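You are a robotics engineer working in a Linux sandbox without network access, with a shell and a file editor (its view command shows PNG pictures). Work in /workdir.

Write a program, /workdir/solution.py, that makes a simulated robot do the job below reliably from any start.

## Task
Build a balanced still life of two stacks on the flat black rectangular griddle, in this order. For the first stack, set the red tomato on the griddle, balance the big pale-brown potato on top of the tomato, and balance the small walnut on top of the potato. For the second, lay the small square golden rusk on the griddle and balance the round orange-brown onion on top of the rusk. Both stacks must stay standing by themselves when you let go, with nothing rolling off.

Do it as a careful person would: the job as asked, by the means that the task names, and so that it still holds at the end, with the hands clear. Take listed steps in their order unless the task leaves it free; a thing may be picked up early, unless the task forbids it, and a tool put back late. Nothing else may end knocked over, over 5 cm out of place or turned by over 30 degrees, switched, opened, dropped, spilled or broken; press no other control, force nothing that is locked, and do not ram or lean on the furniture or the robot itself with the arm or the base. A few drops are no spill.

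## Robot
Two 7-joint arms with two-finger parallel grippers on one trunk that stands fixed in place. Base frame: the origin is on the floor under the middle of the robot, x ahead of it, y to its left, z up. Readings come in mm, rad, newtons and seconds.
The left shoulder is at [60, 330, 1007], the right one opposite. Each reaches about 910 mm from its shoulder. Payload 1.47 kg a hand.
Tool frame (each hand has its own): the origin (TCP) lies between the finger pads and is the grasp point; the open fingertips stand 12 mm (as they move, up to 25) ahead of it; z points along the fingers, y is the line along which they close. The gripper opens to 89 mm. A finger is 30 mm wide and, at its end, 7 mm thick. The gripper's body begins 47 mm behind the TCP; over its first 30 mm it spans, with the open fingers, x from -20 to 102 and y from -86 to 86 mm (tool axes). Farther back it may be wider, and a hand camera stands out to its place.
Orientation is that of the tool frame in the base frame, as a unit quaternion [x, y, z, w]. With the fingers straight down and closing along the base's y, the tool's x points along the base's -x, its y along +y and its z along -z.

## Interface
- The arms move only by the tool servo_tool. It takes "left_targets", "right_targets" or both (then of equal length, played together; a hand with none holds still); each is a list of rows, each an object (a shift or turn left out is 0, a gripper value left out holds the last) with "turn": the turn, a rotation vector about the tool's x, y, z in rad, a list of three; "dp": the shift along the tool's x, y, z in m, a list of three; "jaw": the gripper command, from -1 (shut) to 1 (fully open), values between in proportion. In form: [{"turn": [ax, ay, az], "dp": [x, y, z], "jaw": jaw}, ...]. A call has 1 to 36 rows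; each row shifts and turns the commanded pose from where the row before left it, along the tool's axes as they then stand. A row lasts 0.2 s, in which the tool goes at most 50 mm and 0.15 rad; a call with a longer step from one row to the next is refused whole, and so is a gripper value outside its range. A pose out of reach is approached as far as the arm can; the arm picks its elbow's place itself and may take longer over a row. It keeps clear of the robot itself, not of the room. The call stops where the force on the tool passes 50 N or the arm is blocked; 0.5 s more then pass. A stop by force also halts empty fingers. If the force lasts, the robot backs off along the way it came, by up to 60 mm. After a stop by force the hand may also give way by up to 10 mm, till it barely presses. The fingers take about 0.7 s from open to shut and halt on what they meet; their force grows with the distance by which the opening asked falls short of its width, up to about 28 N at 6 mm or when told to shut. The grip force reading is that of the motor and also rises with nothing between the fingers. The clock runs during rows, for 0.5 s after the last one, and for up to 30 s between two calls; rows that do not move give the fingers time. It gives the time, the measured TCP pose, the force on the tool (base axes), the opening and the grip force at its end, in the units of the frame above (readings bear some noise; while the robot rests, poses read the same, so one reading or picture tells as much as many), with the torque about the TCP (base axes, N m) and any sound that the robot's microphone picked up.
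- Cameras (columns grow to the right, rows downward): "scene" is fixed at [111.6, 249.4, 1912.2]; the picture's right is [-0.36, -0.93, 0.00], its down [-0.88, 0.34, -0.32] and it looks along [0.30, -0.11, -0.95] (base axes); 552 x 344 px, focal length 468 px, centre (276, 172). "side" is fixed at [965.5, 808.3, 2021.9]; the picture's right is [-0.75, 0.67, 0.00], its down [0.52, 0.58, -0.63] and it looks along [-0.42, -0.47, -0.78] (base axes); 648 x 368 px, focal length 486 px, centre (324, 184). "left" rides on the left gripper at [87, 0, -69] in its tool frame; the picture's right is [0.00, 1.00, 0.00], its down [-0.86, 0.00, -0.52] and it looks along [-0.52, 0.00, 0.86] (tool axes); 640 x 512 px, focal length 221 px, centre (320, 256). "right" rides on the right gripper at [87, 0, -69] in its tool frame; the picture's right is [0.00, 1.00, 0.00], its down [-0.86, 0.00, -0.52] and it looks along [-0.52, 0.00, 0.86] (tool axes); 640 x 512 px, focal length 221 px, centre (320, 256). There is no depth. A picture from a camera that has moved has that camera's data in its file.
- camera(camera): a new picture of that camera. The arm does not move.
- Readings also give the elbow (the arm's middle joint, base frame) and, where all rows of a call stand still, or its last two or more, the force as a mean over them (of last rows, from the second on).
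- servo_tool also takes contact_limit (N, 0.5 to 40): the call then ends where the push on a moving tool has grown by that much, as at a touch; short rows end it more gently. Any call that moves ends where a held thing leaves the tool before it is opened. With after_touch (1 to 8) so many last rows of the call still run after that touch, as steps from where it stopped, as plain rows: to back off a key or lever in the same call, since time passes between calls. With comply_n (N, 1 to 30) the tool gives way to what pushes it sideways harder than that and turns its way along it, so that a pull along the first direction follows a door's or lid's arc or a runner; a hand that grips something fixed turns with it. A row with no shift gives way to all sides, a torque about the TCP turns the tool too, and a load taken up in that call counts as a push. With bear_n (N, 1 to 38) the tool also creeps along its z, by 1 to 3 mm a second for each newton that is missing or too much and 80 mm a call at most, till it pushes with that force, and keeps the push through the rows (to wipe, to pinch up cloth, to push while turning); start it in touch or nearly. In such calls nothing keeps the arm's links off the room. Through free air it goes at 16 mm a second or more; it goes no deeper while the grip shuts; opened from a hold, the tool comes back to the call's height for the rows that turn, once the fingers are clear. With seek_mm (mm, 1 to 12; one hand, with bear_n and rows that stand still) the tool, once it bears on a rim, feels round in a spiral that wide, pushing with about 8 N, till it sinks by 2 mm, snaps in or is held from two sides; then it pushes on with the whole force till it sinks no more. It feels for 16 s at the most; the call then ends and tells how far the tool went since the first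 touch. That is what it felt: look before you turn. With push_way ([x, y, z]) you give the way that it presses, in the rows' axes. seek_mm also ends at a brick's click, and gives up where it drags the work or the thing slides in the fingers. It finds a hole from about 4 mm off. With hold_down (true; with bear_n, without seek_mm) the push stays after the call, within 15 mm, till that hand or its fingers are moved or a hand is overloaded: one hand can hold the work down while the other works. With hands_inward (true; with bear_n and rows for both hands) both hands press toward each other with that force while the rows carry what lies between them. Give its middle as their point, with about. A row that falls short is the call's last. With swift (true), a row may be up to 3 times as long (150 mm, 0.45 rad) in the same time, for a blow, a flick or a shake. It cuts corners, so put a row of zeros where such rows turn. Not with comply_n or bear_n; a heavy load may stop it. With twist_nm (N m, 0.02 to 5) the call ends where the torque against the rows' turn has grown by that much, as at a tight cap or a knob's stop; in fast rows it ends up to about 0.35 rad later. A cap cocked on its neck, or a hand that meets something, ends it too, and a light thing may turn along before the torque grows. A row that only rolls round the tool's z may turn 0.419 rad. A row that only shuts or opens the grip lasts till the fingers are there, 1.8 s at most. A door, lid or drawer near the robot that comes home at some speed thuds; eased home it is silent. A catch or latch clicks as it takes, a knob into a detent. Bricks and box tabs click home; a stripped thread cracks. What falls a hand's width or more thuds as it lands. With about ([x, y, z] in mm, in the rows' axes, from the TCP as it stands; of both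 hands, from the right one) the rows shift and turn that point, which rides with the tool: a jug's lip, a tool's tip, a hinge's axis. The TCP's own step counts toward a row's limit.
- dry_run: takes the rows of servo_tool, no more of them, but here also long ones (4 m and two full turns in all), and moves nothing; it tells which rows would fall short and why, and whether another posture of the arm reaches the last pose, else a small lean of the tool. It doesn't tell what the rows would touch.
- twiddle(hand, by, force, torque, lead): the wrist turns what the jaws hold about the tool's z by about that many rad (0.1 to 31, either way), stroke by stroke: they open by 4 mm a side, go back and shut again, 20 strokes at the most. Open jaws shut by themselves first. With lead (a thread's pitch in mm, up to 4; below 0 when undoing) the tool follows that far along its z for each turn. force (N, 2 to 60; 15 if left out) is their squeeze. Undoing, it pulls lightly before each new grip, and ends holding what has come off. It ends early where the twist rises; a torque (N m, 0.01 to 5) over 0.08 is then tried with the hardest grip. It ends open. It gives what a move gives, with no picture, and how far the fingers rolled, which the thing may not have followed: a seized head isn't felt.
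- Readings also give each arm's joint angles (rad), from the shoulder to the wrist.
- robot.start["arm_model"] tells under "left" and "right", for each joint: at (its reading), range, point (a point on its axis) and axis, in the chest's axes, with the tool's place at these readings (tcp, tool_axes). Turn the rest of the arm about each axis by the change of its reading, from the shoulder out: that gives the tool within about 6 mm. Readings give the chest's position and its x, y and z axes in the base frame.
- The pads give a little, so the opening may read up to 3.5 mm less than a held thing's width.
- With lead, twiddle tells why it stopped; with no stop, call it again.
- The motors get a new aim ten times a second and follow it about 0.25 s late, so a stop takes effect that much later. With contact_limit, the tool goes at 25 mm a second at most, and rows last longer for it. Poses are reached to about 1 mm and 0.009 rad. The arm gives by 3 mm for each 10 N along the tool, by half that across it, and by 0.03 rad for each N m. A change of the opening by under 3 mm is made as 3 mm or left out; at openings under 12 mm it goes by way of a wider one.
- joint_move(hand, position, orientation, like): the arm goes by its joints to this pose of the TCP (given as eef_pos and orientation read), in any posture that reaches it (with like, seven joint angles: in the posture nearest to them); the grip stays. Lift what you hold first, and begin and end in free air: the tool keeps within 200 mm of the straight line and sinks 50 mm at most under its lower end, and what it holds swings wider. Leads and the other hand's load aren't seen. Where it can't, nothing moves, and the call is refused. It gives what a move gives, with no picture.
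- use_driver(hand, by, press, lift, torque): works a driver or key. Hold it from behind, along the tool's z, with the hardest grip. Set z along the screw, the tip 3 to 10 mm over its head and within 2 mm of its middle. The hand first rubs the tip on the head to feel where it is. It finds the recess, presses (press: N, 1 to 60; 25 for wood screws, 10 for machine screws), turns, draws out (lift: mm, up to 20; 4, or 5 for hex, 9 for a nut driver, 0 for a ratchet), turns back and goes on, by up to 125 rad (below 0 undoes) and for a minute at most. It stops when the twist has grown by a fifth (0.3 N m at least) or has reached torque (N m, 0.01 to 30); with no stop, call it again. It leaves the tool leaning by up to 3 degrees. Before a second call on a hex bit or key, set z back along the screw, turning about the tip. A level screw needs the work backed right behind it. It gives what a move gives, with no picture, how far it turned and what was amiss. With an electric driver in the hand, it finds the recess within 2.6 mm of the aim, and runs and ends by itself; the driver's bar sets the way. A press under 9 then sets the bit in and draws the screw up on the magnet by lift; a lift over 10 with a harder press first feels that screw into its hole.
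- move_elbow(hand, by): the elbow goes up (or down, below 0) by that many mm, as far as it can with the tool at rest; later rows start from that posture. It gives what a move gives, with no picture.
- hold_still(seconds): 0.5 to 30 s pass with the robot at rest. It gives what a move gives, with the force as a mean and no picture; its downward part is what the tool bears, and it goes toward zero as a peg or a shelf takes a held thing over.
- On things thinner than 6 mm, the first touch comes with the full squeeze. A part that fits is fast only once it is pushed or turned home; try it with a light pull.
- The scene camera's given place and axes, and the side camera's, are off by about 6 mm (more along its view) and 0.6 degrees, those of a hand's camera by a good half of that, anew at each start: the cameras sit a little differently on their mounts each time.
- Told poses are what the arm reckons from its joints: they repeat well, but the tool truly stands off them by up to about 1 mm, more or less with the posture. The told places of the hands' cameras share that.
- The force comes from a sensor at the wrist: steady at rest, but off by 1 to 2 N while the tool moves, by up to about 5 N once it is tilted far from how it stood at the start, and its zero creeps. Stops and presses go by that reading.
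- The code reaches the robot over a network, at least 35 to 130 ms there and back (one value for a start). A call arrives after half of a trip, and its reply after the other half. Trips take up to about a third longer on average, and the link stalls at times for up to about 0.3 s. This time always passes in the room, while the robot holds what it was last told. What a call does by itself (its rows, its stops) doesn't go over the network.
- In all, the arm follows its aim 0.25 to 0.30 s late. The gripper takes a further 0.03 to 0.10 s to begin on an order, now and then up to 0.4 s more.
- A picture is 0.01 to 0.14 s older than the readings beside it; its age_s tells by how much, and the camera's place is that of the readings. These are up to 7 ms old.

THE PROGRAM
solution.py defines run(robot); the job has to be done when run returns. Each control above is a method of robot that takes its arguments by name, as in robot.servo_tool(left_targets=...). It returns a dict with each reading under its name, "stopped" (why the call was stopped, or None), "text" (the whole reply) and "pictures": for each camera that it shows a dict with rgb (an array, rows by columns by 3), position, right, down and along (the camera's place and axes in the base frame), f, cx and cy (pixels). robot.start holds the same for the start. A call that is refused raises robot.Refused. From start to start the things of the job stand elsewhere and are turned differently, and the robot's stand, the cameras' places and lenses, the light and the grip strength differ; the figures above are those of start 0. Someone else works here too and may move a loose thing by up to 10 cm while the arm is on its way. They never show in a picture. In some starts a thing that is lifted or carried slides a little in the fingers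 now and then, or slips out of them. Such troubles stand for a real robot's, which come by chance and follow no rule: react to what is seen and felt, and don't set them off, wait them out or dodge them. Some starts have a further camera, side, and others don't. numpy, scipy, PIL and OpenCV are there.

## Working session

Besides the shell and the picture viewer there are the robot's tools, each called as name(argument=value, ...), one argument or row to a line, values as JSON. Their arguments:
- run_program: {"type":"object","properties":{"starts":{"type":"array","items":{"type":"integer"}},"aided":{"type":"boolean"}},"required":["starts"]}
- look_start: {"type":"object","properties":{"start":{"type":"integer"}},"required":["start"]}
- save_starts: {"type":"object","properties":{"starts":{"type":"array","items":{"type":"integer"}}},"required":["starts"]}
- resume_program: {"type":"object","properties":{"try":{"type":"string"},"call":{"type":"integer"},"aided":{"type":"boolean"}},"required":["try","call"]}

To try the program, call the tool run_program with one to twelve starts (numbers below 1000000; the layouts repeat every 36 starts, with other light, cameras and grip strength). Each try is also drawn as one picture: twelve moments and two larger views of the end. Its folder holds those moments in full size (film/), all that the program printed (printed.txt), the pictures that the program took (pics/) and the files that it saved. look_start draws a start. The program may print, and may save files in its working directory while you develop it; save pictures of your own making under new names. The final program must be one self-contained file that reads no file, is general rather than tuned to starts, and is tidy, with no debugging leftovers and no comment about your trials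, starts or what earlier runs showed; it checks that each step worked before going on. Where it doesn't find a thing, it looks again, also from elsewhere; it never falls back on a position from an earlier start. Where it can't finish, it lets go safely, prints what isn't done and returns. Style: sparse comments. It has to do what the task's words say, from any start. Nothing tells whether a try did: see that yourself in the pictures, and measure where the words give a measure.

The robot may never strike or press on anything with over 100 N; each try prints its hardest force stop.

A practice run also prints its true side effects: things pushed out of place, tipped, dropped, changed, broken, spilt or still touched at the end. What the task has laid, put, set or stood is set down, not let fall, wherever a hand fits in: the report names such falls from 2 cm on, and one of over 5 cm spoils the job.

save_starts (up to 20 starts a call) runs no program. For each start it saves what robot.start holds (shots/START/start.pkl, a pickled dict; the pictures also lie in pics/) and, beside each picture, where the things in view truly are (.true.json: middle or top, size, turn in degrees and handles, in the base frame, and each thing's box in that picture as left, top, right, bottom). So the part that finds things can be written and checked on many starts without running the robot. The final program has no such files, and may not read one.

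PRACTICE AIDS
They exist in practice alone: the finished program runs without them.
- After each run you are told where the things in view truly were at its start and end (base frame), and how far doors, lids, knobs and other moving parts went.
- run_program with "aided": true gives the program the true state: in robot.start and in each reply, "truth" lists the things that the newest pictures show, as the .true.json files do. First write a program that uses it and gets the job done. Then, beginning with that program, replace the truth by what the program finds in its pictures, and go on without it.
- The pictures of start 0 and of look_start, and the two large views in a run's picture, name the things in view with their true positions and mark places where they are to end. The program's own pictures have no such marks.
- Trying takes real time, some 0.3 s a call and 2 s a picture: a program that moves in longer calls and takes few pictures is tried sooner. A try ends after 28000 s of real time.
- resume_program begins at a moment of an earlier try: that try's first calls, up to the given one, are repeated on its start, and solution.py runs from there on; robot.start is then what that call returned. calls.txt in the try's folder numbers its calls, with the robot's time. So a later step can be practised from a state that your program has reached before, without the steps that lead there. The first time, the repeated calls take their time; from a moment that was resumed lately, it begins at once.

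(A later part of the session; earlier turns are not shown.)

```bash
cd /workdir/dev; cat src/i_job.py
```

```text
# ---------------------------------------------------------------- the job

def park(arm, tilt=0.45):
    """Out of the way beside the shoulder, with the camera on the counter."""
    if arm.tool.pos[2] < arm.shoulder[2] + 200:
        arm.move(arm.within_reach(arm.aim.at_height(arm.shoulder[2] + 220)))
    side = np.sign(arm.shoulder[1])
    arm.move_by_joints(Frame(arm.shoulder + [200, 130 * side, 250], tool_axes(-0.3 * side, tilt)))


class Job:
    def __init__(self, robot):
        self.robot, self.things = robot, make_things()
        self.arms = {side: Arm(robot, side) for side in ("left", "right")}
        self.arm = self.room = self.plan = self.load = self.stretch = self.fresh = None
        self.set_down, self.lost, self.tumbled, self.seen = set(), set(), set(), []
        self.tries = dict.fromkeys(self.things, 0)

    # ------------------------------------------------------------ getting to know the counter

    def scene(self):
        return View(self.robot.camera(camera="scene")["pictures"]["scene"])

    def first_look(self):
        """Finds roughly where the things are, and takes the arm that reaches them best."""
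        views = [View(picture, self.arms.get(name)) for name, picture in self.robot.start["pictures"].items()]
        for tilt in (0.45, 0.85, 0.1):
            for arm in self.arms.values():
                park(arm, tilt)
            views += [self.scene()] + [arm.look() for arm in self.arms.values()]
            blobs = gather_blobs(self.things, views)
            floor = counter_height(blobs)
            places = list(likeliest_places(blobs, floor).values()) if floor else []
            if len(places) == len(self.things):
                break
        if len(places) < 2:
            raise Setback("the things are not to be seen")
        places = np.array(places) * [1, 1, 0] + UP * floor
        self.arm = min(self.arms.values(), key=lambda arm: np.linalg.norm(places - arm.shoulder, axis=1).max())
        self.room = Room(self.arm, floor)
        self.plan = Planner(self.room)
        distances = np.linalg.norm(places - self.arm.shoulder, axis=1)
        farther = distances > (distances.min() + distances.max()) / 2
        self.stretch = np.array([places[~farther].mean(0), places[farther].mean(0)])
        if np.linalg.norm(self.stretch[1] - self.stretch[0]) < 300:
            out = level(self.arm.bearing(places.mean(0)))
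            self.stretch = self.arm.shoulder * [1, 1, 0] + UP * floor + np.outer([260, 760], out)

    def sweep(self, shares, sideways=45.0):
        """Pictures from high up, in a zigzag from the near things toward the far ones."""
        near, far = self.stretch
        across, views = np.cross(UP, unit(far - near)), []
        for k, share in enumerate(shares):
            place = near + share * (far - near) + across * sideways * (-1) ** k
            self.travel(self.plan.overhead(place, 390 + 40 * (k // 2 % 2), max(0.0, 0.45 * share)))
            views.append(self.arm.look())
        return views

    def survey(self):
        """Finds the things, the griddle and the obstacles, and calibrates the hand's camera."""
        room = self.room
        self.arm.move_by_joints(self.plan.overhead(self.stretch[0], 420))
        views = self.sweep(np.linspace(-0.05, 1.4, 15))
        blobs = gather_blobs(self.things, views)
        room.floor = counter_height(blobs) or room.floor
        places = likeliest_places(blobs, room.floor)
        room.tracks = {thing: Track(thing, Frame(place), LOOSE) for thing, place in places.items()}
        for thing, place in places.items():
            outlines = self.outlines(thing, Frame(place), views, 20)
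            room.tracks[thing] = upright_pose(thing, place, outlines, 30)
        room.tracks = {thing: track for thing, track in room.tracks.items() if track.error < 3.5}
        if len(room.tracks) < 2:
            raise Setback("the things are not to be made out")
        self.seen = list(room.tracks.values())
        self.settle_levels()
        room.tall = tall_points(views, room.floor, room.food_or_robot)
        room.griddle = find_griddle(views, room.floor, self.stretch.mean(0))

        first = min(self.seen, key=lambda track: self.things.index(track.thing))
        close = list(self.views_of(first.thing, first.frame.pos, 0.75, 5))
        for track in self.seen:
            track.outlines += self.outlines(track.thing, track.frame, close, 10)
            track.fit()
        self.settle_levels()
        room.griddle = find_griddle(views, room.floor, self.stretch.mean(0))

    def settle_levels(self):
        calibrate(self.arm, self.seen)
        self.room.floor = float(np.median([track.body[:, 2].min() for track in self.seen]))

    def in_work_area(self, place):
        ahead = (place - self.arm.shoulder) @ level(self.arm.bearing(self.stretch[1]))
        return ahead > 100 and np.linalg.norm(np.linspace(*self.stretch, 8) - place, axis=1).min() < 330

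    def refind_griddle(self):
        for sideways in (45.0, 160.0):
            views = self.sweep(np.linspace(0.15, 1.05, 6), sideways)
            self.room.griddle = find_griddle(views, self.room.floor, self.stretch.mean(0))
            if self.room.griddle:
                return
        raise Setback("the griddle is not to be seen")

    # ------------------------------------------------------------ keeping track of the things

    def others(self, thing, view):
        bodies = [track.body for other, track in self.room.tracks.items() if other not in self.lost | {thing}]
        if self.load and self.load.thing is not thing:
            bodies.append((view.tool @ self.load.grip).to_outer(self.load.thing.shape))
        return bodies

    def outlines(self, thing, frame, views, slack):
        traced = (trace(thing, view, frame, self.others(thing, view), slack) for view in views)
        return [outline for outline in traced if outline and outline.share > 0.25]

    def views_of(self, thing, place, slant, count):
        views = []
        while len(views) < count:
            self.travel(self.plan.vantage(thing, place, slant, views, self.load))
            views.append(self.arm.look())
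            yield views[-1]

    def study(self, thing, frame):
        """Looks from several sides; if the thing is at about that frame, it gets a fresh track."""
        ground, tumbled = self.room.ground(frame.pos), thing in self.tumbled
        raised = frame.to_outer(thing.shape)[:, 2].min() > ground + 14
        views, outlines = [], []
        for view in self.views_of(thing, frame.pos, 0.9 if raised or tumbled else 0.7, 6):
            views.append(view)
            outlines += self.outlines(thing, frame, [view], 20)
            if len(outlines) == (4 if tumbled and not raised else 3) or len(views) - len(outlines) == 2:
                break
        if len(outlines) < 2:
            return False
        track = Track(thing, frame, LOOSE, outlines).fit()
        outlines = self.outlines(thing, track.frame, views, 14 if tumbled else 8)
        if len(outlines) < 2:
            return False
        if raised:
            track = Track(thing, frame, LOOSE, outlines).fit()
        else:
            place = track.frame.pos * [1, 1, 0] + UP * (ground + thing.rest_height)
            track = resting_pose(thing, place, outlines, tumbled)
        if track.error > 3.0:
            return False
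        self.room.tracks[thing] = track
        self.lost.discard(thing)
        self.fresh = thing
        for other, known in self.room.tracks.items():
            near = other is not thing and np.linalg.norm(known.frame.pos - track.frame.pos) < 200
            if near and not self.covered(other) and sum(self.presence(other, view) for view in views) < 0:
                self.lost.add(other)
        return True

    def searches(self, place):
        """Ever wider looks, beginning above that place."""
        self.travel(self.plan.overhead(place * [1, 1, 0] + UP * self.room.floor, 330, 0.1))
        yield [self.arm.look()]
        yield self.sweep(np.linspace(0.0, 1.2, 5))
        yield self.sweep(np.linspace(1.2, -0.2, 8), 170.0) + [self.scene()]

    def locate(self, thing):
        """Brings the thing's track up to date, wherever it now is."""
        tracks = self.room.tracks
        last = tracks.get(thing)
        if last and (thing in self.set_down or thing not in self.lost) and self.study(thing, last.frame):
            return
        self.lost.add(thing)
        if thing in self.set_down:
            self.tumbled.add(thing)
        tried = []
        for views in self.searches(last.frame.pos if last else self.arm.tool.pos):
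            known = [track for other, track in tracks.items() if other not in self.lost]
            missing = [other for other in self.things if other in self.lost or other not in tracks]
            blobs = {other: [blob for blob in own if not any(map(blob.points_at, known))
                             and self.in_work_area(blob.on_plane(self.room.floor + other.rest_height))]
                     for other, own in gather_blobs(missing, views).items()}
            place = likeliest_places(blobs, self.room.floor, tried).get(thing)
            if place is not None:
                tracks[thing] = Track(thing, Frame(place), LOOSE)
                if self.study(thing, Frame(place)):
                    return
                tried.append(place)
        if not (last and self.study(thing, last.frame)):
            tracks.pop(thing, None)
            self.lost.discard(thing)
            self.tries[thing] += 3
            raise Setback(f"the {thing.name} is not to be seen")

    def presence(self, thing, view):
        """1 if the thing's colour shows where it is thought to be, -1 if not, 0 if that place is hidden."""
        track = self.room.tracks[thing]
        cover = view.cover([track.body])
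        shown = cover & view.unhidden & (1 - view.cover(self.others(thing, view), 3))
        if shown.sum() < 0.5 * cover.sum() + 50:
            return 0
        if (shown & colour_mask(thing, view, 7.0)).sum() > 0.65 * shown.sum():
            return 1
        return 0 if self.room.hidden(thing, track.frame.pos, view.eye) else -1

    def moved(self, thing, view):
        """Whether this close view shows that the thing has moved; else the view refines its track."""
        track = self.room.tracks[thing]
        for outline in self.outlines(thing, track.frame, [view], 8):
            probe = Track(thing, track.frame, [5, 5, 2, 0.05, 0.05, 0.05], [outline]).fit()
            if probe.error < 3.0 and probe.frame.apart(track.frame)[0] < 4:
                track.outlines.append(outline)
                track.fit((0.3, 0, 0))
                return False
        return self.presence(thing, view) != 0

    def stands(self, thing):
        track = self.room.tracks.get(thing)
        if track is None or thing in self.lost or thing not in self.set_down:
            return False
        if thing.base is None:
            return self.room.on_griddle(track.frame.pos, 45) and thing.lean(track.frame) < 0.25
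        if not self.stands(thing.base):
            return False
        below = self.room.tracks[thing.base]
        return (np.linalg.norm((track.frame.pos - below.frame.pos)[:2]) < 25
                and track.body[:, 2].min() > below.body[:, 2].max() - 12)

    def covered(self, thing):
        return any(other.base is thing and self.stands(other) for other in self.things)

    def review(self, thing):
        """Looks a stack over from that thing down, till something is found standing."""
        while thing:
            with suppress(Setback):
                self.locate(thing)
            thing = None if self.stands(thing) else thing.base

    def take_stock(self):
        """Finds whatever has gone astray, and looks at the top of each stack."""
        for thing in self.things:
            if thing in self.lost:
                with suppress(Setback):
                    self.locate(thing)
            if thing in self.lost:
                self.tries[thing] += 3
                self.lost.discard(thing)
                self.set_down.discard(thing)
        for thing in self.things:
            if self.stands(thing) and not self.covered(thing) and thing is not self.fresh:
                self.review(thing)

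    # ------------------------------------------------------------ moving

    def travel(self, goal, gap=None):
        arm = self.arm
        for end in self.plan.route(goal, max(arm.gap, gap or 0.0), self.load):
            parts = int(abs(arm.split(end)[1] - arm.split(arm.aim)[1]) / 1.2) + 1
            for tool in arm.between(arm.aim, end, np.linspace(0, 1, parts + 1)[1:]):
                arrived = arm.move(tool, 25 if self.load else 45, gap)
                self.check_hold()
                stopped = arm.reply["stopped"]
                if not stopped:
                    arm.raise_elbow()
                if stopped or not (arrived or arm.move(tool, 20)):
                    self.plan.failed.append(goal)
                    self.unwind()
                    raise Setback(f"the arm did not get there ({stopped or 'out of reach'})")

    def unwind(self):
        """Rises clear of everything and takes the usual posture again."""
        self.back_off()
        if not self.load:
            self.arm.move(self.arm.within_reach(self.arm.aim.at_height(self.room.floor + 300)), 30)
            if self.arm.tool.pos[2] > self.room.floor + 260:
                self.arm.move_by_joints(self.plan.overhead(self.stretch[0], 420))

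    def creep(self, goal):
        if not self.arm.move(goal, 15, contact_limit=4.0):
            self.plan.failed.append(goal)
            raise Setback("the hand met something")

    def back_off(self):
        with suppress(Setback):
            self.check_hold()
        if self.arm.tool.pos[2] < self.room.floor + 170:
            tool = self.arm.aim
            self.arm.move(self.arm.within_reach(tool.shifted(15 * UP)) if self.load else tool.moved(z=-70), 20)

    def check_hold(self):
        if self.load and not self.arm.gripping:
            thing = self.hand_over()
            self.lost.add(thing)
            self.tumbled.add(thing)
            raise Setback(f"the {thing.name} slipped out of the fingers")

    def hand_over(self):
        """From now on the load counts as set down, or else as lying on the counter below the hand."""
        load, self.load = self.load, None
        frame = self.arm.tool @ load.grip
        if load.landing:
            self.set_down.add(load.thing)
        else:
            frame.pos[2] = self.room.floor + load.thing.rest_height
        self.room.tracks[load.thing] = Track(load.thing, frame, LOOSE)
        return load.thing

    def target(self, thing):
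        """The point and normal of the flat on which the thing is to rest."""
        return thing.base.top(self.room.tracks[thing.base].frame) if thing.base else self.plan.free_spot(thing)

    def pick(self, thing, grip):
        track = self.room.tracks[thing]
        for back in (75, 40, 0):
            tool, width, _ = grip.on(thing, track.frame, self.room.ground(track.frame.pos))
            if back == 75:
                self.travel(tool.moved(z=-back), width + grip.spare)
            else:
                self.creep(tool.moved(z=-back))
            if self.moved(thing, self.arm.look()):
                self.lost.add(thing)
                raise Setback(f"the {thing.name} is no longer where it was")
        # The fingers make no step under 3 mm, so each firmer try begins a little wider.
        for squeeze in thing.squeeze + np.array([0.0, 1.2, 2.6, 4.4, 6.4]):
            if self.arm.gap < width - squeeze + 3.2:
                self.arm.set_gap(self.arm.gap + 3.3)
            self.arm.set_gap(width - squeeze)
            if self.arm.reading("gripper_force") > thing.firm:
                break
        if not self.arm.gripping:
            self.arm.set_gap(width + grip.spare)
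            raise Setback(f"the fingers missed the {thing.name}")
        held = self.arm.tool.inverse() @ track.frame
        held.pos[1] = tool.to_inner(track.frame.pos)[1]
        self.load = Load(thing, held, grip.underside, self.arm.gap)
        self.load.track = Track(thing, held, [1.5, 0.7, 1.5, 0.05, 0.06, 0.1])
        self.set_down.discard(thing)
        self.tumbled.discard(thing)
        self.fresh = None
        del self.room.tracks[thing]
        self.arm.move(self.plan.lift(self.load), 12)

    def weigh_up(self, view):
        """Measures how the load sits in the fingers; tells whether it has slid."""
        self.check_hold()
        load, thing, slid = self.load, self.load.thing, False
        for outline in self.outlines(thing, view.tool @ load.grip, [view], 15) if load.sure else []:
            own = [replace(outline, camera=replace(view.camera, told=view.tool.inverse() @ view.camera.told))]
            steady = Track(thing, load.grip, load.track.spread / (3 if load.track.outlines else 1), own).fit()
            loose = Track(thing, load.grip, [7, 1.5, 7, 0.1, 0.15, 0.15], own).fit()
            slid = loose.cost < steady.cost - 12
            if slid:
                distance, angle = loose.frame.apart(load.grip)
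                load.sure = distance < 10 and angle < 0.3 and loose.error < 2.2
                load.track = loose
            else:
                load.track.outlines = sorted(load.track.outlines, key=lambda o: o.share)[-1:] + own
                load.track.fit((0.5, 0.2, 0, 0))
            load.grip = load.track.frame
        return slid

    def touch_down(self, goal, overshoot):
        """Lowers the load in short steps till what is below takes some of its weight."""
        free = self.arm.sink(0.0)
        while self.arm.aim.pos[2] > goal.pos[2] - overshoot:
            force = self.arm.sink(2.0 if abs(self.arm.aim.pos[2] - goal.pos[2]) > 4.0 else 1.0)
            self.check_hold()
            if abs(force - free) > 0.8:
                return True
        return False

    def release(self):
        self.hand_over()
        gaps = np.minimum(self.arm.gap + np.arange(2, 17, 2), FULL_GAP)
        self.arm.play([{"jaw": self.arm.jaw(gap)} for gap in gaps] + [{}] * 8)
        self.arm.move(self.arm.aim.moved(z=-70), 14, rest=5)

    def lay(self):
        """Sets the load down on a free part of the griddle."""
        load = self.load
        flat = self.plan.free_spot(load.thing, load.remote)
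        hanging = -(self.arm.aim @ load.grip).rot[2]
        for load.underside in (load.underside if load.sure else hanging, hanging, load.grip.rot[2]):
            yaw = self.plan.best_yaw(load, flat, None, self.arm.aim)[1]
            if yaw is not None:
                break
        else:
            raise Setback(f"there is no room to set the {load.thing.name} down")
        goal = resting_frame(load, *flat, yaw) @ load.grip.inverse()
        self.travel(staging(goal))
        view = self.arm.look()
        if self.weigh_up(view):
            return
        if load.rounds < 3 and not rim_shows(view, self.room.griddle):
            return self.refind_griddle()
        self.travel(goal.shifted(UP * (8 if load.sure else 24)))
        load.landing = True
        if self.weigh_up(self.arm.look()):
            return
        if not self.touch_down(goal, 20):
            load.sure = False
            raise Setback("the griddle was not felt")
        if not (load.sure and load.final):
            self.tumbled.add(load.thing)
        self.release()
        self.locate(load.thing)

    def stack(self):
        """Sets the load on its base, with its centre of mass right above the seat."""
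        load, thing = self.load, self.load.thing
        yaw = self.plan.best_yaw(load, self.target(thing), thing.base, self.arm.aim)[1]
        if yaw is None:
            load.final = False
            return

        def goal():
            return resting_frame(load, *self.target(thing), yaw) @ load.grip.inverse()

        self.travel(staging(goal()))
        view = self.arm.look()
        if self.weigh_up(view):
            return
        if self.moved(thing.base, view):
            return self.review(thing.base)
        for _ in range(3):
            self.travel(goal().shifted(6.5 * UP))
            load.landing = True
            if self.weigh_up(self.arm.look()):
                return
            felt = self.touch_down(goal(), 6)
            self.weigh_up(self.arm.look())
            wanted, actual = (tool @ load.grip for tool in (goal(), self.arm.tool))
            miss = actual.to_outer(thing.mass_centre) - wanted.to_outer(thing.mass_centre)
            if felt and load.sure and np.hypot(*miss[:2]) < 2 and miss[2] < 5 and wanted.apart(actual)[1] < 0.08:
                self.release()
                return self.review(thing)
            self.arm.move(self.arm.aim.shifted(10 * UP), 8)
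            if not (felt and load.sure):
                break
        load.final = False
        raise Setback(f"the {thing.name} would not come to rest in its place")

    # ------------------------------------------------------------ the steps

    def fetch(self, thing):
        """Takes the thing up for its place; else to turn or free it; else takes a neighbour out of its way."""
        if thing is not self.fresh:
            self.locate(thing)
        if self.stands(thing) or self.lost:
            return
        frame = self.room.tracks[thing].frame
        grip = thing.lean(frame) < 0.2 and self.plan.grasp(thing, self.target(thing), thing.base)
        if grip:
            return self.pick(thing, grip)
        distances = {other: np.linalg.norm(track.frame.pos - frame.pos) for other, track in self.room.tracks.items()
                     if not self.stands(other)}
        near = [other for other in sorted(distances, key=distances.get) if distances[other] < 120]
        # Obstacles are mapped on the large side, so as a last resort the hand feels its way in.
        for margin, other in product((MARGIN, -5.0), near):
            if other is not self.fresh:
                self.locate(other)
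            grip = self.plan.grasp(other, self.plan.free_spot(other, other is not thing), None, True, margin)
            if grip:
                self.pick(other, grip)
                self.load.final, self.load.remote = False, other is not thing
                return
        self.tries[thing] += 3
        raise Setback(f"there is no room to take the {thing.name}")

    def deliver(self):
        load = self.load
        load.landing, load.rounds = False, load.rounds + 1
        load.final &= load.rounds < 5
        load.sure &= load.rounds < 8
        self.weigh_up(self.arm.look())
        if load.final and load.sure and load.thing.base and self.stands(load.thing.base):
            self.stack()
        else:
            self.lay()

    def work(self):
        checked, finished = True, False
        for _ in range(120):
            due = [thing for thing in self.things if not self.stands(thing) and self.tries[thing] < TRIES
                   and (thing.base is None or self.stands(thing.base))]
            try:
                if self.room.griddle is None:
                    self.refind_griddle()
                elif self.load:
                    self.deliver()
                elif self.lost or not checked:
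                    self.take_stock()
                    checked = True
                elif due:
                    self.tries[due[0]] += 1
                    self.fetch(due[0])
                    finished = False
                elif finished:
                    return
                else:
                    finished, checked = True, False
            except (*TROUBLES, self.robot.Refused) as setback:
                print(f"Setback: {setback}")
                checked, self.fresh = False, None
                self.back_off()

    def withdraw(self):
        if self.load:
            above = self.plan.free_spot(self.load.thing)[0] + 90 * UP
            self.travel(Frame(above, self.arm.aim.rot))
            self.touch_down(self.arm.aim.shifted(-90 * UP), 0)
            self.release()
        self.travel(self.plan.overhead(self.stretch[0], 420))


def run(robot):
    job = Job(robot)
    for _ in range(2):
        try:
            job.first_look()
            job.survey()
            job.work()
            job.withdraw()
            break
        except (*TROUBLES, robot.Refused) as setback:
            print(f"Setback: {setback}")
    undone = [thing.name for thing in job.things if not (job.room and job.stands(thing))]
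    print("Not in place: " + ", ".join(undone) if undone else "Both stacks stand.")
```

run_program(
  starts=[2,4,15,25,8,24,27,28],
  aided=true,
)

```text
start 2: the program ran to its end; ended at 1197 s after 669 calls; force stops 0; side effects: none; picture: runs/019_start2/film.png
truly, at the start (base frame, mm): tomato middle [349.0, 278.0, 911.0], turned 3.0 degrees; iron griddle middle [600.0, 293.0, 901.0], turned 0.0 degrees; potato middle [319.0, 188.0, 914.0], turned 48.0 degrees; walnut middle [319.0, 393.0, 905.0], turned 0.0 degrees; hard rusk middle [722.0, 447.0, 902.0], turned -67.0 degrees; onion middle [838.0, 443.0, 920.0], turned 101.0 degrees; roaster lid middle [430.0, 563.0, 1005.0], turned -160.0 degrees; oval roaster middle [430.0, 563.0, 923.0], turned -160.0 degrees; stock pot middle [755.0, 653.0, 975.0], turned 10.0 degrees
truly, at the end (base frame, mm): tomato middle [492.0, 288.0, 915.0], turned -71.0 degrees; iron griddle middle [600.0, 293.0, 901.0], turned 0.0 degrees; potato middle [492.0, 290.0, 961.0], turned -90.0 degrees; walnut middle [487.0, 289.0, 997.0], turned 63.0 degrees; hard rusk middle [658.0, 293.0, 906.0], turned -75.0 degrees; onion middle [658.0, 291.0, 948.0], turned 76.0 degrees; roaster lid middle [430.0, 563.0, 1005.0], turned -160.0 degrees
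truly, parts that move: cooker igniter button slides from 0 (shut) to 5 (open) mm: -0 at the start, -0 to -0 on the way, -0 at the end; front left ring knob turns from 0 (shut) to 180 (open) degrees: -0 at the start, -0 to -0 on the way, -0 at the end; back left ring knob turns from 0 (shut) to 180 (open) degrees: -0 at the start, -0 to -0 on the way, -0 at the end; back right ring knob turns from 0 (shut) to 180 (open) degrees: -0 at the start, -0 to -0 on the way, -0 at the end
Setback: the potato slipped out of the fingers
Setback: the potato slipped out of the fingers
Both stacks stand.

start 4: the program ran to its end; ended at 931 s after 525 calls; force stops 0; side effects: none; picture: runs/019_start4/film.png
truly, at the start (base frame, mm): tomato middle [308.0, 192.0, 911.0], turned 101.0 degrees; iron griddle middle [600.0, 210.0, 901.0], turned 0.0 degrees; potato middle [329.0, 121.0, 914.0], turned 0.0 degrees; walnut middle [319.0, 310.0, 905.0], turned 0.0 degrees; hard rusk middle [748.0, 362.0, 902.0], turned -60.0 degrees; onion middle [841.0, 372.0, 920.0], turned 163.0 degrees; roaster lid middle [430.0, 480.0, 1005.0], turned -160.0 degrees; oval roaster middle [430.0, 480.0, 923.0], turned -160.0 degrees; stock pot middle [755.0, 570.0, 975.0], turned 10.0 degrees
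truly, at the end (base frame, mm): tomato middle [488.0, 210.0, 915.0], turned 90.0 degrees; iron griddle middle [600.0, 210.0, 901.0], turned 0.0 degrees; potato middle [487.0, 210.0, 960.0], turned 40.0 degrees; walnut middle [494.0, 207.0, 997.0], turned 2.0 degrees; hard rusk middle [658.0, 210.0, 906.0], turned -91.0 degrees; onion middle [657.0, 210.0, 948.0], turned 131.0 degrees; roaster lid middle [430.0, 480.0, 1005.0], turned -160.0 degrees; oval roaster middle [430.0, 480.0, 923.0], turned -160.0 degrees
truly, parts that move: cooker igniter button slides from 0 (shut) to 5 (open) mm: -0 at the start, -0 to -0 on the way, -0 at the end; front left ring knob turns from 0 (shut) to 180 (open) degrees: -0 at the start, -0 to -0 on the way, -0 at the end; back left ring knob turns from 0 (shut) to 180 (open) degrees: -0 at the start, -0 to -0 on the way, -0 at the end; back right ring knob turns from 0 (shut) to 180 (open) degrees: -0 at the start, -0 to -0 on the way, -0 at the end
Setback: the potato slipped out of the fingers
Setback: the walnut is no longer where it was
Both stacks stand.

start 15: the program ran to its end; ended at 1680 s after 958 calls; force stops 0; side effects: none; picture: runs/019_start15/film.png
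truly, at the start (base frame, mm): tomato middle [362.0, -50.0, 911.0], turned 33.0 degrees; iron griddle middle [557.0, -220.0, 901.0], turned -45.0 degrees; potato middle [275.0, -111.0, 914.0], turned -99.0 degrees; walnut middle [430.0, 49.0, 905.0], turned -45.0 degrees; hard rusk middle [793.0, -221.0, 902.0], turned -153.0 degrees; onion middle [859.0, -304.0, 920.0], turned -112.0 degrees; roaster lid middle [628.0, 91.0, 1005.0], turned 155.0 degrees; oval roaster middle [628.0, 91.0, 923.0], turned 155.0 degrees
truly, at the end (base frame, mm): tomato middle [476.0, -139.0, 915.0], turned 118.0 degrees; iron griddle middle [557.0, -220.0, 901.0], turned -45.0 degrees; potato middle [476.0, -139.0, 960.0], turned 75.0 degrees; walnut middle [482.0, -138.0, 997.0], turned -30.0 degrees; hard rusk middle [590.0, -270.0, 906.0], turned -166.0 degrees; onion middle [588.0, -271.0, 948.0], turned -74.0 degrees; roaster lid middle [628.0, 91.0, 1005.0], turned 155.0 degrees
truly, parts that move: front left ring knob turns from 0 (shut) to 180 (open) degrees: -0 at the start, -0 to -0 on the way, -0 at the end; cooker igniter button slides from 0 (shut) to 5 (open) mm: -0 at the start, -0 to -0 on the way, -0 at the end; back left ring knob turns from 0 (shut) to 180 (open) degrees: -0 at the start, -0 to -0 on the way, -0 at the end; back right ring knob turns from 0 (shut) to 180 (open) degrees: -0 at the start, -0 to -0 on the way, -0 at the end
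Setback: the potato slipped out of the fingers
Setback: the hand met something
Setback: the potato slipped out of the fingers
Setback: the potato slipped out of the fingers
Setback: the fingers missed the walnut
Both stacks stand.

start 25: the program ran to its end; ended at 1232 s after 720 calls; force stops 0; side effects: none; picture: runs/019_start25/film.png
truly, at the start (base frame, mm): tomato middle [293.0, 180.0, 911.0], turned 177.0 degrees; iron griddle middle [550.0, 180.0, 901.0], turned 0.0 degrees; potato middle [279.0, 91.0, 914.0], turned 0.0 degrees; walnut middle [269.0, 280.0, 905.0], turned 0.0 degrees; hard rusk middle [650.0, 340.0, 902.0], turned 0.0 degrees; onion middle [743.0, 341.0, 920.0], turned -20.0 degrees; roaster lid middle [382.0, 458.0, 1005.0], turned -162.0 degrees; oval roaster middle [382.0, 458.0, 923.0], turned -162.0 degrees; stock pot middle [705.0, 540.0, 975.0], turned 10.0 degrees
truly, at the end (base frame, mm): tomato middle [441.0, 175.0, 915.0], turned -105.0 degrees; iron griddle middle [550.0, 180.0, 901.0], turned 0.0 degrees; potato middle [442.0, 175.0, 960.0], turned -136.0 degrees; walnut middle [435.0, 178.0, 997.0], turned 49.0 degrees; hard rusk middle [608.0, 177.0, 906.0], turned -14.0 degrees; onion middle [608.0, 178.0, 948.0], turned -89.0 degrees; roaster lid middle [383.0, 457.0, 1005.0], turned -162.0 degrees; oval roaster middle [382.0, 458.0, 923.0], turned -162.0 degrees
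truly, parts that move: cooker igniter button slides from 0 (shut) to 5 (open) mm: -0 at the start, -0 to -0 on the way, -0 at the end; front left ring knob turns from 0 (shut) to 180 (open) degrees: -0 at the start, -0 to -0 on the way, -0 at the end; back left ring knob turns from 0 (shut) to 180 (open) degrees: -0 at the start, -0 to -0 on the way, -0 at the end; back right ring knob turns from 0 (shut) to 180 (open) degrees: -0 at the start, -0 to -0 on the way, -0 at the end
Setback: the potato slipped out of the fingers
Setback: the arm did not get there (stopped in row 15 (left hand): the arm was blocked (forearm on something outside); the commanded pose is now the measured one)
Setback: the potato is no longer where it was
Both stacks stand.

start 8: the program ran to its end; ended at 1267 s after 722 calls; force stops 0; side effects: none; picture: runs/019_start8/film.png
truly, at the start (base frame, mm): tomato middle [292.0, 261.0, 911.0], turned 17.0 degrees; iron griddle middle [550.0, 238.0, 901.0], turned 0.0 degrees; potato middle [266.0, 110.0, 914.0], turned -55.0 degrees; walnut middle [269.0, 338.0, 905.0], turned 0.0 degrees; hard rusk middle [798.0, 308.0, 902.0], turned 166.0 degrees; onion middle [792.0, 375.0, 920.0], turned 1.0 degrees; roaster lid middle [380.0, 508.0, 1005.0], turned -160.0 degrees; oval roaster middle [380.0, 508.0, 923.0], turned -160.0 degrees; oven knob middle [629.0, -360.0, 745.0], turned to -0.0 degrees (shut 0.0, open 210.0); front right ring knob middle [629.0, -285.0, 745.0], turned to -0.0 degrees (shut 0.0, open 180.0); back right ring knob middle [629.0, -210.0, 745.0], turned to -0.0 degrees (shut 0.0, open 180.0); back left ring knob middle [629.0, -135.0, 745.0], turned to -0.0 degrees (shut 0.0, open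 180.0)
truly, at the end (base frame, mm): tomato middle [451.0, 236.0, 915.0], turned 15.0 degrees; iron griddle middle [550.0, 238.0, 901.0], turned 0.0 degrees; potato middle [448.0, 235.0, 961.0], turned -15.0 degrees; walnut middle [449.0, 231.0, 997.0], turned -84.0 degrees; hard rusk middle [589.0, 282.0, 906.0], turned 87.0 degrees; onion middle [589.0, 281.0, 948.0], turned 73.0 degrees; roaster lid middle [380.0, 508.0, 1005.0], turned -160.0 degrees; oval roaster middle [380.0, 508.0, 923.0], turned -160.0 degrees
truly, parts that move: oven knob turns from 0 (shut) to 210 (open) degrees: -0 at the start, -0 to -0 on the way, -0 at the end; front right ring knob turns from 0 (shut) to 180 (open) degrees: -0 at the start, -0 to -0 on the way, -0 at the end; back right ring knob turns from 0 (shut) to 180 (open) degrees: -0 at the start, -0 to -0 on the way, -0 at the end; back left ring knob turns from 0 (shut) to 180 (open) degrees: -0 at the start, -0 to -0 on the way, -0 at the end; cooker igniter button slides from 0 (shut) to 5 (open) mm: -0 at the start, -0 to -0 on the way, -0 at the end; front left ring knob turns from 0 (shut) to 180 (open) degrees: -0 at the start, -0 to -0 on the way, -0 at the end
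Setback: the tomato slipped out of the fingers
Setback: the potato slipped out of the fingers
Setback: the onion slipped out of the fingers
Setback: the rusk slipped out of the fingers
Both stacks stand.

start 24: the program ran to its end; ended at 906 s after 521 calls; force stops 0; side effects: none; picture: runs/019_start24/film.png
truly, at the start (base frame, mm): tomato middle [248.0, 210.0, 911.0], turned 5.0 degrees; iron griddle middle [550.0, 190.0, 901.0], turned 0.0 degrees; potato middle [272.0, 112.0, 914.0], turned 138.0 degrees; walnut middle [269.0, 290.0, 905.0], turned 0.0 degrees; hard rusk middle [635.0, 358.0, 902.0], turned -104.0 degrees; onion middle [801.0, 337.0, 920.0], turned 108.0 degrees; roaster lid middle [383.0, 468.0, 1005.0], turned -161.0 degrees; oval roaster middle [381.0, 464.0, 923.0], turned -161.0 degrees
truly, at the end (base frame, mm): tomato middle [441.0, 190.0, 915.0], turned 95.0 degrees; iron griddle middle [550.0, 190.0, 901.0], turned 0.0 degrees; potato middle [440.0, 189.0, 960.0], turned 76.0 degrees; walnut middle [439.0, 191.0, 997.0], turned 44.0 degrees; hard rusk middle [599.0, 176.0, 906.0], turned -15.0 degrees; onion middle [600.0, 174.0, 948.0], turned 136.0 degrees; roaster lid middle [383.0, 468.0, 1005.0], turned -161.0 degrees; oval roaster middle [381.0, 464.0, 923.0], turned -161.0 degrees
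truly, parts that move: cooker igniter button slides from 0 (shut) to 5 (open) mm: -0 at the start, -0 to -0 on the way, -0 at the end; front left ring knob turns from 0 (shut) to 180 (open) degrees: -0 at the start, -0 to -0 on the way, -0 at the end; back left ring knob turns from 0 (shut) to 180 (open) degrees: -0 at the start, -0 to -0 on the way, -0 at the end; back right ring knob turns from 0 (shut) to 180 (open) degrees: -0 at the start, -0 to -0 on the way, -0 at the end
Setback: the tomato slipped out of the fingers
Setback: the potato slipped out of the fingers
Setback: the rusk is no longer where it was
Setback: the rusk slipped out of the fingers
Setback: the onion slipped out of the fingers
Both stacks stand.

start 27: the program ran to its end; ended at 1082 s after 639 calls; force stops 0; side effects: none; picture: runs/019_start27/film.png
truly, at the start (base frame, mm): tomato middle [353.0, 244.0, 911.0], turned 172.0 degrees; iron griddle middle [600.0, 237.0, 901.0], turned 0.0 degrees; potato middle [315.0, 103.0, 914.0], turned 139.0 degrees; walnut middle [319.0, 337.0, 905.0], turned 0.0 degrees; hard rusk middle [716.0, 409.0, 902.0], turned -130.0 degrees; onion middle [871.0, 385.0, 920.0], turned 167.0 degrees; roaster lid middle [430.0, 507.0, 1005.0], turned -160.0 degrees; oval roaster middle [430.0, 507.0, 923.0], turned -160.0 degrees
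truly, at the end (base frame, mm): tomato middle [491.0, 238.0, 915.0], turned 90.0 degrees; iron griddle middle [600.0, 237.0, 901.0], turned 0.0 degrees; potato middle [490.0, 237.0, 961.0], turned 60.0 degrees; walnut middle [494.0, 237.0, 997.0], turned 59.0 degrees; hard rusk middle [667.0, 238.0, 906.0], turned -165.0 degrees; onion middle [667.0, 235.0, 948.0], turned 90.0 degrees; roaster lid middle [430.0, 507.0, 1005.0], turned -160.0 degrees; oval roaster middle [430.0, 507.0, 923.0], turned -160.0 degrees
truly, parts that move: cooker igniter button slides from 0 (shut) to 5 (open) mm: -0 at the start, -0 to -0 on the way, -0 at the end; front left ring knob turns from 0 (shut) to 180 (open) degrees: -0 at the start, -0 to -0 on the way, -0 at the end; back left ring knob turns from 0 (shut) to 180 (open) degrees: -0 at the start, -0 to -0 on the way, -0 at the end; back right ring knob turns from 0 (shut) to 180 (open) degrees: -0 at the start, -0 to -0 on the way, -0 at the end
Setback: the tomato slipped out of the fingers
Setback: the potato slipped out of the fingers
Setback: the rusk slipped out of the fingers
Setback: the onion slipped out of the fingers
Both stacks stand.

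start 28: the program ran to its end; ended at 790 s after 476 calls; force stops 0; side effects: none; picture: runs/019_start28/film.png
truly, at the start (base frame, mm): tomato middle [240.0, 266.0, 911.0], turned 0.0 degrees; iron griddle middle [550.0, 233.0, 901.0], turned 0.0 degrees; potato middle [279.0, 175.0, 914.0], turned -2.0 degrees; walnut middle [269.0, 333.0, 905.0], turned 0.0 degrees; hard rusk middle [801.0, 290.0, 902.0], turned 79.0 degrees; onion middle [829.0, 375.0, 920.0], turned 34.0 degrees; roaster lid middle [380.0, 503.0, 1005.0], turned -160.0 degrees; oval roaster middle [380.0, 503.0, 923.0], turned -160.0 degrees; stock pot middle [705.0, 593.0, 975.0], turned 10.0 degrees
truly, at the end (base frame, mm): tomato middle [439.0, 233.0, 915.0], turned -91.0 degrees; iron griddle middle [550.0, 233.0, 901.0], turned 0.0 degrees; potato middle [440.0, 231.0, 961.0], turned -121.0 degrees; walnut middle [433.0, 231.0, 997.0], turned -87.0 degrees; hard rusk middle [608.0, 232.0, 906.0], turned 75.0 degrees; onion middle [608.0, 231.0, 948.0], turned 47.0 degrees; roaster lid middle [380.0, 503.0, 1005.0], turned -160.0 degrees; oval roaster middle [380.0, 503.0, 923.0], turned -160.0 degrees
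truly, parts that move: cooker igniter button slides from 0 (shut) to 5 (open) mm: -0 at the start, -0 to -0 on the way, -0 at the end; front left ring knob turns from 0 (shut) to 180 (open) degrees: -0 at the start, -0 to -0 on the way, -0 at the end; back left ring knob turns from 0 (shut) to 180 (open) degrees: -0 at the start, -0 to -0 on the way, -0 at the end; back right ring knob turns from 0 (shut) to 180 (open) degrees: -0 at the start, -0 to -0 on the way, -0 at the end
Setback: the tomato slipped out of the fingers
Setback: the potato slipped out of the fingers
Setback: the rusk slipped out of the fingers
Setback: the onion slipped out of the fingers
Both stacks stand.
```

```bash
cd /workdir/runs; grep -l BUG 019*/log.txt; grep -n -B14 -A14 "blocked" 019_start25/log.txt | cut -c1-260 | head -70
```

```text
95- 830  456 grasp potato ROUGH spin 65 tilt -17 roll 0 spare 11 hold (0.0, 0.0) turn 89 of 167 flat [609.5 176.3 895.5]
96- 845  465 moved #78 False potato at [651. 231. 920.] err [-0.2 -0.7  1.8] dyaw 0 tilt 0/0 n5 e0.86
97- 849  468 moved #79 False potato at [651. 231. 920.] err [-0.2 -0.7  1.7] dyaw 0 tilt 0/0 n6 e0.88
98- 853  470 moved #80 False potato at [651. 231. 920.] err [-0.2 -0.7  1.7] dyaw 0 tilt 0/0 n7 e0.96
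99- 859  473 set_gap 58.1 -> 66.5 F 22.2
100- 863  474 weigh_up #81 at [651. 231. 950.] err [-0.4 -0.8  0.8] dyaw 0 tilt 2/0 e1.08 sh 0.67 grip [0.1 0.5 4.5] F21.4 gap 66.5
101- 877  480 elbow [ 302.  301. 1179.] [-1.1  0.1  0.1] tool [0.2 0.2 0.4] 0.003 0.9s None
102- 878  480 weigh_up #82 at [611. 121. 972.] err [-0.4 -0.3 -0.4] dyaw -55 tilt 89/90 e1.14 sh 0.67 0.63 grip [0.4 0.6 5.1] F21.4 gap 66.5
103- 878  480 route from 971 via [954] -> [605. 171. 945.]
104- 884  482 elbow [ 293.  342. 1192.] [-25.8 -25.   27.7] tool [ 0.   0.3 -0.1] 0.004 1.1s None
105- 888  484 elbow [ 272.  316. 1216.] [-10.2 -10.    7.9] tool [ 0.   0.2 -0.1] 0.002 1.0s None
106- 889  484 weigh_up #83 at [609. 175. 944.] err [-1.1 -1.  -0.7] dyaw -55 tilt 89/90 e1.06 sh 0.67 0.63 grip [0.5 0.7 5.1] F21.9 gap 66.5
107- 922  498 touch_down True off [ 0.4  1.1 -1.7] F [-1.3 -1.2 -1.1 -1.1 -1.2 -1.2 -1.4 -1.  -1.   0.7]
108- 922  498 release potato ASIDE
109: 941  509 move FAIL [ 616.  193. 1012.] lean [-0.4  0.1  0. ] spin 1.5 off [ -9.6 -11.3  -1.9] J [ 2.4 -1.1 -1.3  1.6 -1.1  1.7  2.1] | stopped in row 15 (left hand): the arm was blocked (forearm on something outside); the commanded pose is now the measure
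110: 953  516 travel SETBACK the arm did not get there (stopped in row 15 (left hand): the arm was blocked (forearm on something outside); the commanded pose is now the measured one)
111- 975  527 study #86 True tomato at [441. 175. 917.] err [ 0.2 -0.4  1.5] dyaw 2 tilt 0/7 n3 e1.25 lean 0 
112-1035  561 study #91 False potato at [610. 176. 934.] err [-31.5 -64.4  16. ] dyaw -32 tilt 89/0 n0 einf 
113-1092  595 study #96 True potato at [641. 239. 920.] err [ 0.1 -1.3  2.5] dyaw 0 tilt 0/0 n4 e1.07 lean 168 
114-1096  595 grasp potato ROUGH spin 117 tilt -34 roll 0 spare 11 hold (0.0, 6.0) turn 100 of 168 flat [609.5 176.3 895.5]
115-1124  614 moved #97 False potato at [641. 239. 921.] err [-0.  -1.4  2.5] dyaw 0 tilt 0/0 n5 e1.16
116-1127  616 moved #98 False potato at [641. 239. 921.] err [-0.  -1.4  2.6] dyaw 0 tilt 0/0 n6 e1.29
117-1132  618 moved #99 True potato at [641. 239. 921.] err [-0.  -1.4  2.6] dyaw 0 tilt 0/0 n6 e1.29
118-1132  618 pick SETBACK the potato is no longer where it was
119-1180  647 study #103 True potato at [641. 239. 920.] err [ 0.  -1.3  2.4] dyaw 0 tilt 1/0 n4 e0.96 lean 167 
120-1203  659 study #106 True tomato at [441. 175. 916.] err [ 0.3 -0.4  1.3] dyaw 1 tilt 0/7 n3 e1.14 lean 0 
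121-1251  686 study #110 True potato at [641. 239. 920.] err [-0.1 -1.4  2.4] dyaw 0 tilt 0/0 n4 e0.86 lean 167 
122-1256  686 grasp potato ROUGH spin 104 tilt -34 roll 18 spare 11 hold (-8.0, 3.0) turn 100 of 167 flat [609.5 176.3 895.5]
123-1286  705 moved #111 False potato at [641. 239. 920.] err [-0.2 -1.4  2.5] dyaw 0 tilt 0/0 n5 e0.90
124-1290  707 moved #112 False potato at [641. 239. 921.] err [-0.2 -1.4  2.5] dyaw 0 tilt 1/0 n6 e1.01
```

```bash
cd /workdir/runs; grep -n "study\|grasp\|SETBACK\|FLIP\|release\|lift\|FAIL" 019_start15/log.txt | cut -c1-230
```

```text
1:   0    0 FLIP mode
11: 179   94 study #24 True tomato at [361. -49. 911.] err [-1.3  1.1 -0.1] dyaw 1 tilt 0/7 n3 e0.98 lean 0 
12: 179   94 grasp tomato spin -75 tilt 0 roll 0 spare 16 hold (0, 0) turn 0 of 0 flat [ 477.5 -140.5  894.1]
26: 257  135 release tomato 
27: 283  152 study #33 True tomato at [ 476. -139.  915.] err [-0.4  0.2  0.4] dyaw -1 tilt 0/7 n3 e1.17 lean 0 
29: 306  169 study #36 True potato at [ 274. -111.  915.] err [-0.6  0.4  0.7] dyaw 0 tilt 0/0 n3 e0.83 lean 167 
30: 309  169 grasp potato ROUGH spin 41 tilt 0 roll -22 spare 11 hold (0.0, 0.0) turn 67 of 167 flat [ 597.7 -260.7  894.1]
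47: 450  235 release potato ASIDE
48: 501  268 study #54 True potato at [ 626. -304.  919.] err [-0.5  1.5  0.9] dyaw 0 tilt 0/0 n4 e1.32 lean 168 
49: 505  268 grasp potato ROUGH spin -10 tilt -17 roll -21 spare 11 hold (-8.0, 3.0) turn 78 of 168 flat [ 597.7 -260.7  894.1]
73: 713  361 release potato ASIDE
75: 768  395 study #80 False potato at [ 595. -261.  933.] err [-60.2  15.2  15.3] dyaw -22 tilt 78/0 n0 einf 
77: 831  431 study #85 False potato at [ 654. -275.  915.] err [-20.4  54.4  -3.4] dyaw 137 tilt 0/0 n0 einf LOST potato 
80: 921  482 study #94 True potato at [ 674. -328.  918.] err [0.4 0.6 0.3] dyaw 0 tilt 0/0 n4 e1.15 lean 168 
81: 925  482 grasp potato ROUGH spin -1 tilt 0 roll 22 spare 11 hold (8.0, 3.0) turn 78 of 168 flat [ 597.7 -260.7  894.1]
94:1013  525 release potato ASIDE
98:1080  565 study #105 True potato at [ 567. -201.  919.] err [-0.   1.1  0.6] dyaw 0 tilt 0/0 n5 e0.92 lean 167 
99:1083  565 grasp potato ROUGH spin -32 tilt 42 roll 16 spare 11 hold (8.0, 3.0) turn 89 of 167 flat [ 597.7 -260.7  894.1]
110:1165  608 release potato ASIDE
112:1227  643 study #116 True potato at [ 566. -198.  919.] err [-0.2  0.9  0.6] dyaw 0 tilt 1/0 n5 e1.16 lean 167 
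113:1232  643 grasp potato ROUGH spin 108 tilt -17 roll 21 spare 11 hold (0.0, 0.0) turn 100 of 167 flat [ 597.7 -260.7  894.1]
119:1282  672 move FAIL [ 552. -199.  971.] lean [-0.  -0.5  0. ] spin 1.9 off [-0.6 -1.3 -4.4] J [-2.2  0.1  2.6  2.3 -0.5  0.5 -1.4] | stopped in row 5 (right hand): the held thing left the tool; the commanded pose is now the me
120:1283  672 weigh_up SETBACK the potato slipped out of the fingers
121:1335  700 study #125 True potato at [ 567. -205.  918.] err [-0.   0.4  0.5] dyaw 0 tilt 0/0 n4 e1.20 lean 167 
122:1361  715 study #128 True tomato at [ 476. -139.  915.] err [-0.4  0.  -0.2] dyaw -2 tilt 0/7 n3 e1.10 lean 0 
123:1407  739 study #132 True potato at [ 567. -205.  919.] err [0.2 0.4 0.5] dyaw 0 tilt 0/0 n4 e1.16 lean 167 
124:1412  739 grasp potato ROUGH spin -38 tilt 51 roll 14 spare 11 hold (8.0, 3.0) turn 100 of 167 flat [ 597.7 -260.7  894.1]
127:1441  756 move FAIL [ 561. -196.  933.] lean [-0.6 -0.7  0. ] spin -0.7 off [0.  1.8 1.1] J [-2.  -0.1  2.6  2.2 -1.2  0.9  1.8] | stopped in row 5 (right hand): the force on the tool changed by as much as was asked; the comma
128:1441  756 pick SETBACK the hand met something
129:1467  771 study #137 True tomato at [ 476. -139.  915.] err [-0.4  0.9  0.3] dyaw 0 tilt 0/7 n3 e1.17 lean 0 
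131:1513  800 study #141 True potato at [ 567. -205.  919.] err [-0.   0.4  0.6] dyaw 0 tilt 0/0 n4 e1.17 lean 167 
132:1519  800 grasp potato ROUGH spin 93 tilt -34 roll 0 spare 11 hold (-8.0, 3.0) turn 100 of 167 flat [ 597.7 -260.7  894.1]
137:1549  819 lift [-25.   0.  30.]
138:1552  820 move FAIL [ 543. -208.  957.] lean [-0.6 -0.2  0. ] spin 1.6 off [ 5.9 -1.1 -9. ] J [-1.8 -0.3  2.2  1.9 -0.4  1.1 -1.3] | stopped in row 4 (right hand): the held thing left the tool; the commanded pose is now the me
143:1626  853 touch_down SETBACK the potato slipped out of the fingers
145:1680  881 study #151 True potato at [ 599. -259.  919.] err [0.3 1.1 0.5] dyaw 0 tilt 1/0 n4 e1.09 lean 168 
147:1715  900 study #154 True tomato at [ 476. -139.  915.] err [-0.5  1.   0. ] dyaw 0 tilt 0/7 n3 e1.08 lean 0 
149:1767  925 study #158 True potato at [ 599. -259.  919.] err [0.3 1.  0.5] dyaw 0 tilt 1/0 n4 e1.13 lean 168 
150:1770  925 grasp potato ROUGH spin -83 tilt -34 roll 0 spare 11 hold (0.0, 0.0) turn 112 of 168 flat [ 597.7 -260.7  894.1]
156:1812  947 move FAIL [ 600. -263.  954.] lean [ 0.6  0.1 -0. ] spin -1.4 off [-0.9  1.3 -9.3] J [-2.7 -0.5  2.4  1.6  0.8  1.5  0.9] | stopped in row 3 (right hand): the held thing left the tool; the commanded pose is now the m
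157:1813  947 weigh_up SETBACK the potato slipped out of the fingers
158:1874  979 study #167 True potato at [ 597. -254.  918.] err [-0.3  0.5  0.4] dyaw 0 tilt 0/0 n4 e1.00 lean 168 
160:1909  998 study #170 True tomato at [ 476. -139.  915.] err [-0.2  1.1 -0. ] dyaw 0 tilt 0/7 n3 e1.09 lean 0 
162:1960 1022 study #174 True potato at [ 597. -254.  918.] err [-0.2  0.3  0.5] dyaw 0 tilt 1/0 n4 e1.05 lean 168 
163:1964 1022 grasp potato ROUGH spin -51 tilt -34 roll -18 spare 11 hold (-8.0, 3.0) turn 100 of 168 flat [ 597.7 -260.7  894.1]
174:2061 1062 release potato ASIDE
175:2137 1097 study #184 True potato at [ 570. -231.  916.] err [0.  0.7 0. ] dyaw 15 tilt 165/166 n4 e1.22 lean 21 
176:2137 1097 FLIP done
177:2142 1097 grasp potato ROUGH spin 62 tilt 0 roll -22 spare 11 hold (0.0, 0.0) turn 55 of 165 flat [ 597.7 -260.7  894.1]
187:2246 1142 release potato ASIDE
189:2313 1176 study #194 True potato at [ 592. -267.  920.] err [-0.5  0.6  0.3] dyaw 32 tilt 112/114 n4 e1.23 lean 112 
190:2317 1176 grasp potato ROUGH spin 28 tilt 0 roll -22 spare 11 hold (0.0, 0.0) turn 56 of 112 flat [ 597.7 -260.7  894.1]
200:2407 1216 release potato ASIDE
202:2474 1249 study #204 True potato at [ 601. -263.  922.] err [-0.4  1.4  0. ] dyaw 3 tilt 48/50 n4 e1.05 lean 48 
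203:2475 1249 grasp potato ROUGH spin 23 tilt 14 roll -22 spare 11 hold (0.0, 0.0) turn 48 of 48 flat [ 597.7 -260.7  894.1]
213:2557 1283 release potato ASIDE
215:2618 1316 study #214 True potato at [ 597. -260.  918.] err [-0.1  0.9  0.5] dyaw 0 tilt 0/0 n4 e1.22 lean 0 
216:2618 1316 grasp potato spin -106 tilt 0 roll 0 spare 16 hold (0, 0) turn 0 of 0 flat [ 477.2 -138.5  937.1]
230:2704 1363 release potato REL [ 0.  0. 46.] yaw -43 tilt 8/7
231:2733 1382 study #224 True potato at [ 475. -139.  961.] err [-0.7  0.5 -0.2] dyaw 0 tilt 8/8 n3 e1.04 lean 8 REL [ 0.  0. 46.] yaw -43 tilt 8/7
232:2752 1394 study #227 True walnut at [429.  49. 905.] err [-1.2  0.5 -0.4] dyaw 0 tilt 0/0 n3 e1.09 lean 0 
233:2753 1394 grasp walnut spin -23 tilt 34 roll 0 spare 16 hold (0, 0) turn 0 of 0 flat [ 477.7 -136.9  982.2]
247:2795 1422 pick SETBACK the fingers missed the walnut
249:2834 1448 study #233 True potato at [ 475. -138.  961.] err [-0.9  0.6 -0. ] dyaw 0 tilt 8/8 n3 e0.87 lean 8 REL [ 0.  0. 46.] yaw -43 tilt 8/7
250:2856 1461 study #236 True walnut at [446.  54. 905.] err [-1.3  0.3 -0.2] dyaw 0 tilt 0/0 n3 e1.29 lean 0 
251:2857 1461 grasp walnut spin -12 tilt 25 roll 0 spare 16 hold (0, 0) turn 0 of 0 flat [ 477.5 -136.9  982.4]
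256:2882 1476 lift [-17.7 -17.7  30. ]
265:2926 1494 release walnut REL [ 1.2 -0.7 37. ] yaw -104 tilt 3/8
267:2962 1516 study #246 True walnut at [ 481. -136.  996.] err [-0.7  0.7 -0.5] dyaw 2 tilt 7/11 n3 e0.63 lean 7 REL [ 3.5 -5.3 37. ] yaw -105 tilt 11/8
268:2982 1528 study #249 True rusk at [ 793. -220.  902.] err [-0.3  1.  -0.4] dyaw -179 tilt 0/0 n3 e0.76 lean 0 
269:2982 1528 grasp rusk spin 18 tilt 34 roll 0 spare 16 hold (0, 0) turn 0 of 0 flat [ 590.7 -267.8  894.1]
280:3053 1559 release rusk 
281:3085 1580 study #258 True rusk at [ 590. -268.  906.] err [-0.2  0.6 -0. ] dyaw -179 tilt 0/0 n3 e0.73 lean 0 
282:3100 1589 study #261 True onion at [ 859. -304.  919.] err [-0.3  0.3 -0.8] dyaw 0 tilt 10/11 n3 e1.06 lean 0 
283:3100 1589 grasp onion spin -34 tilt 42 roll 0 spare 16 hold (0, 0) turn 0 of 0 flat [ 589.8 -268.4  918. ]
297:3164 1619 release onion REL [ 1.9 -0.5 42. ] yaw 90 tilt 12/0
299:3199 1641 study #271 True onion at [ 588. -270.  947.] err [-0.4  0.5 -0.6] dyaw -2 tilt 10/11 n3 e1.09 lean 0 REL [ 2.2  0.5 42. ] yaw 91 tilt 11/0
300:3223 1656 study #274 True walnut at [ 481. -137.  997.] err [-1.   1.1 -0.4] dyaw 2 tilt 10/11 n3 e0.83 lean 10 REL [ 2.5 -5.5 37. ] yaw -105 tilt 11/8
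302:3249 1673 study #277 True onion at [ 588. -271.  947.] err [-0.2  0.4 -0.6] dyaw 0 tilt 11/11 n3 e1.18 lean 0 REL [ 2.2  0.5 42. ] yaw 91 tilt 11/0
```

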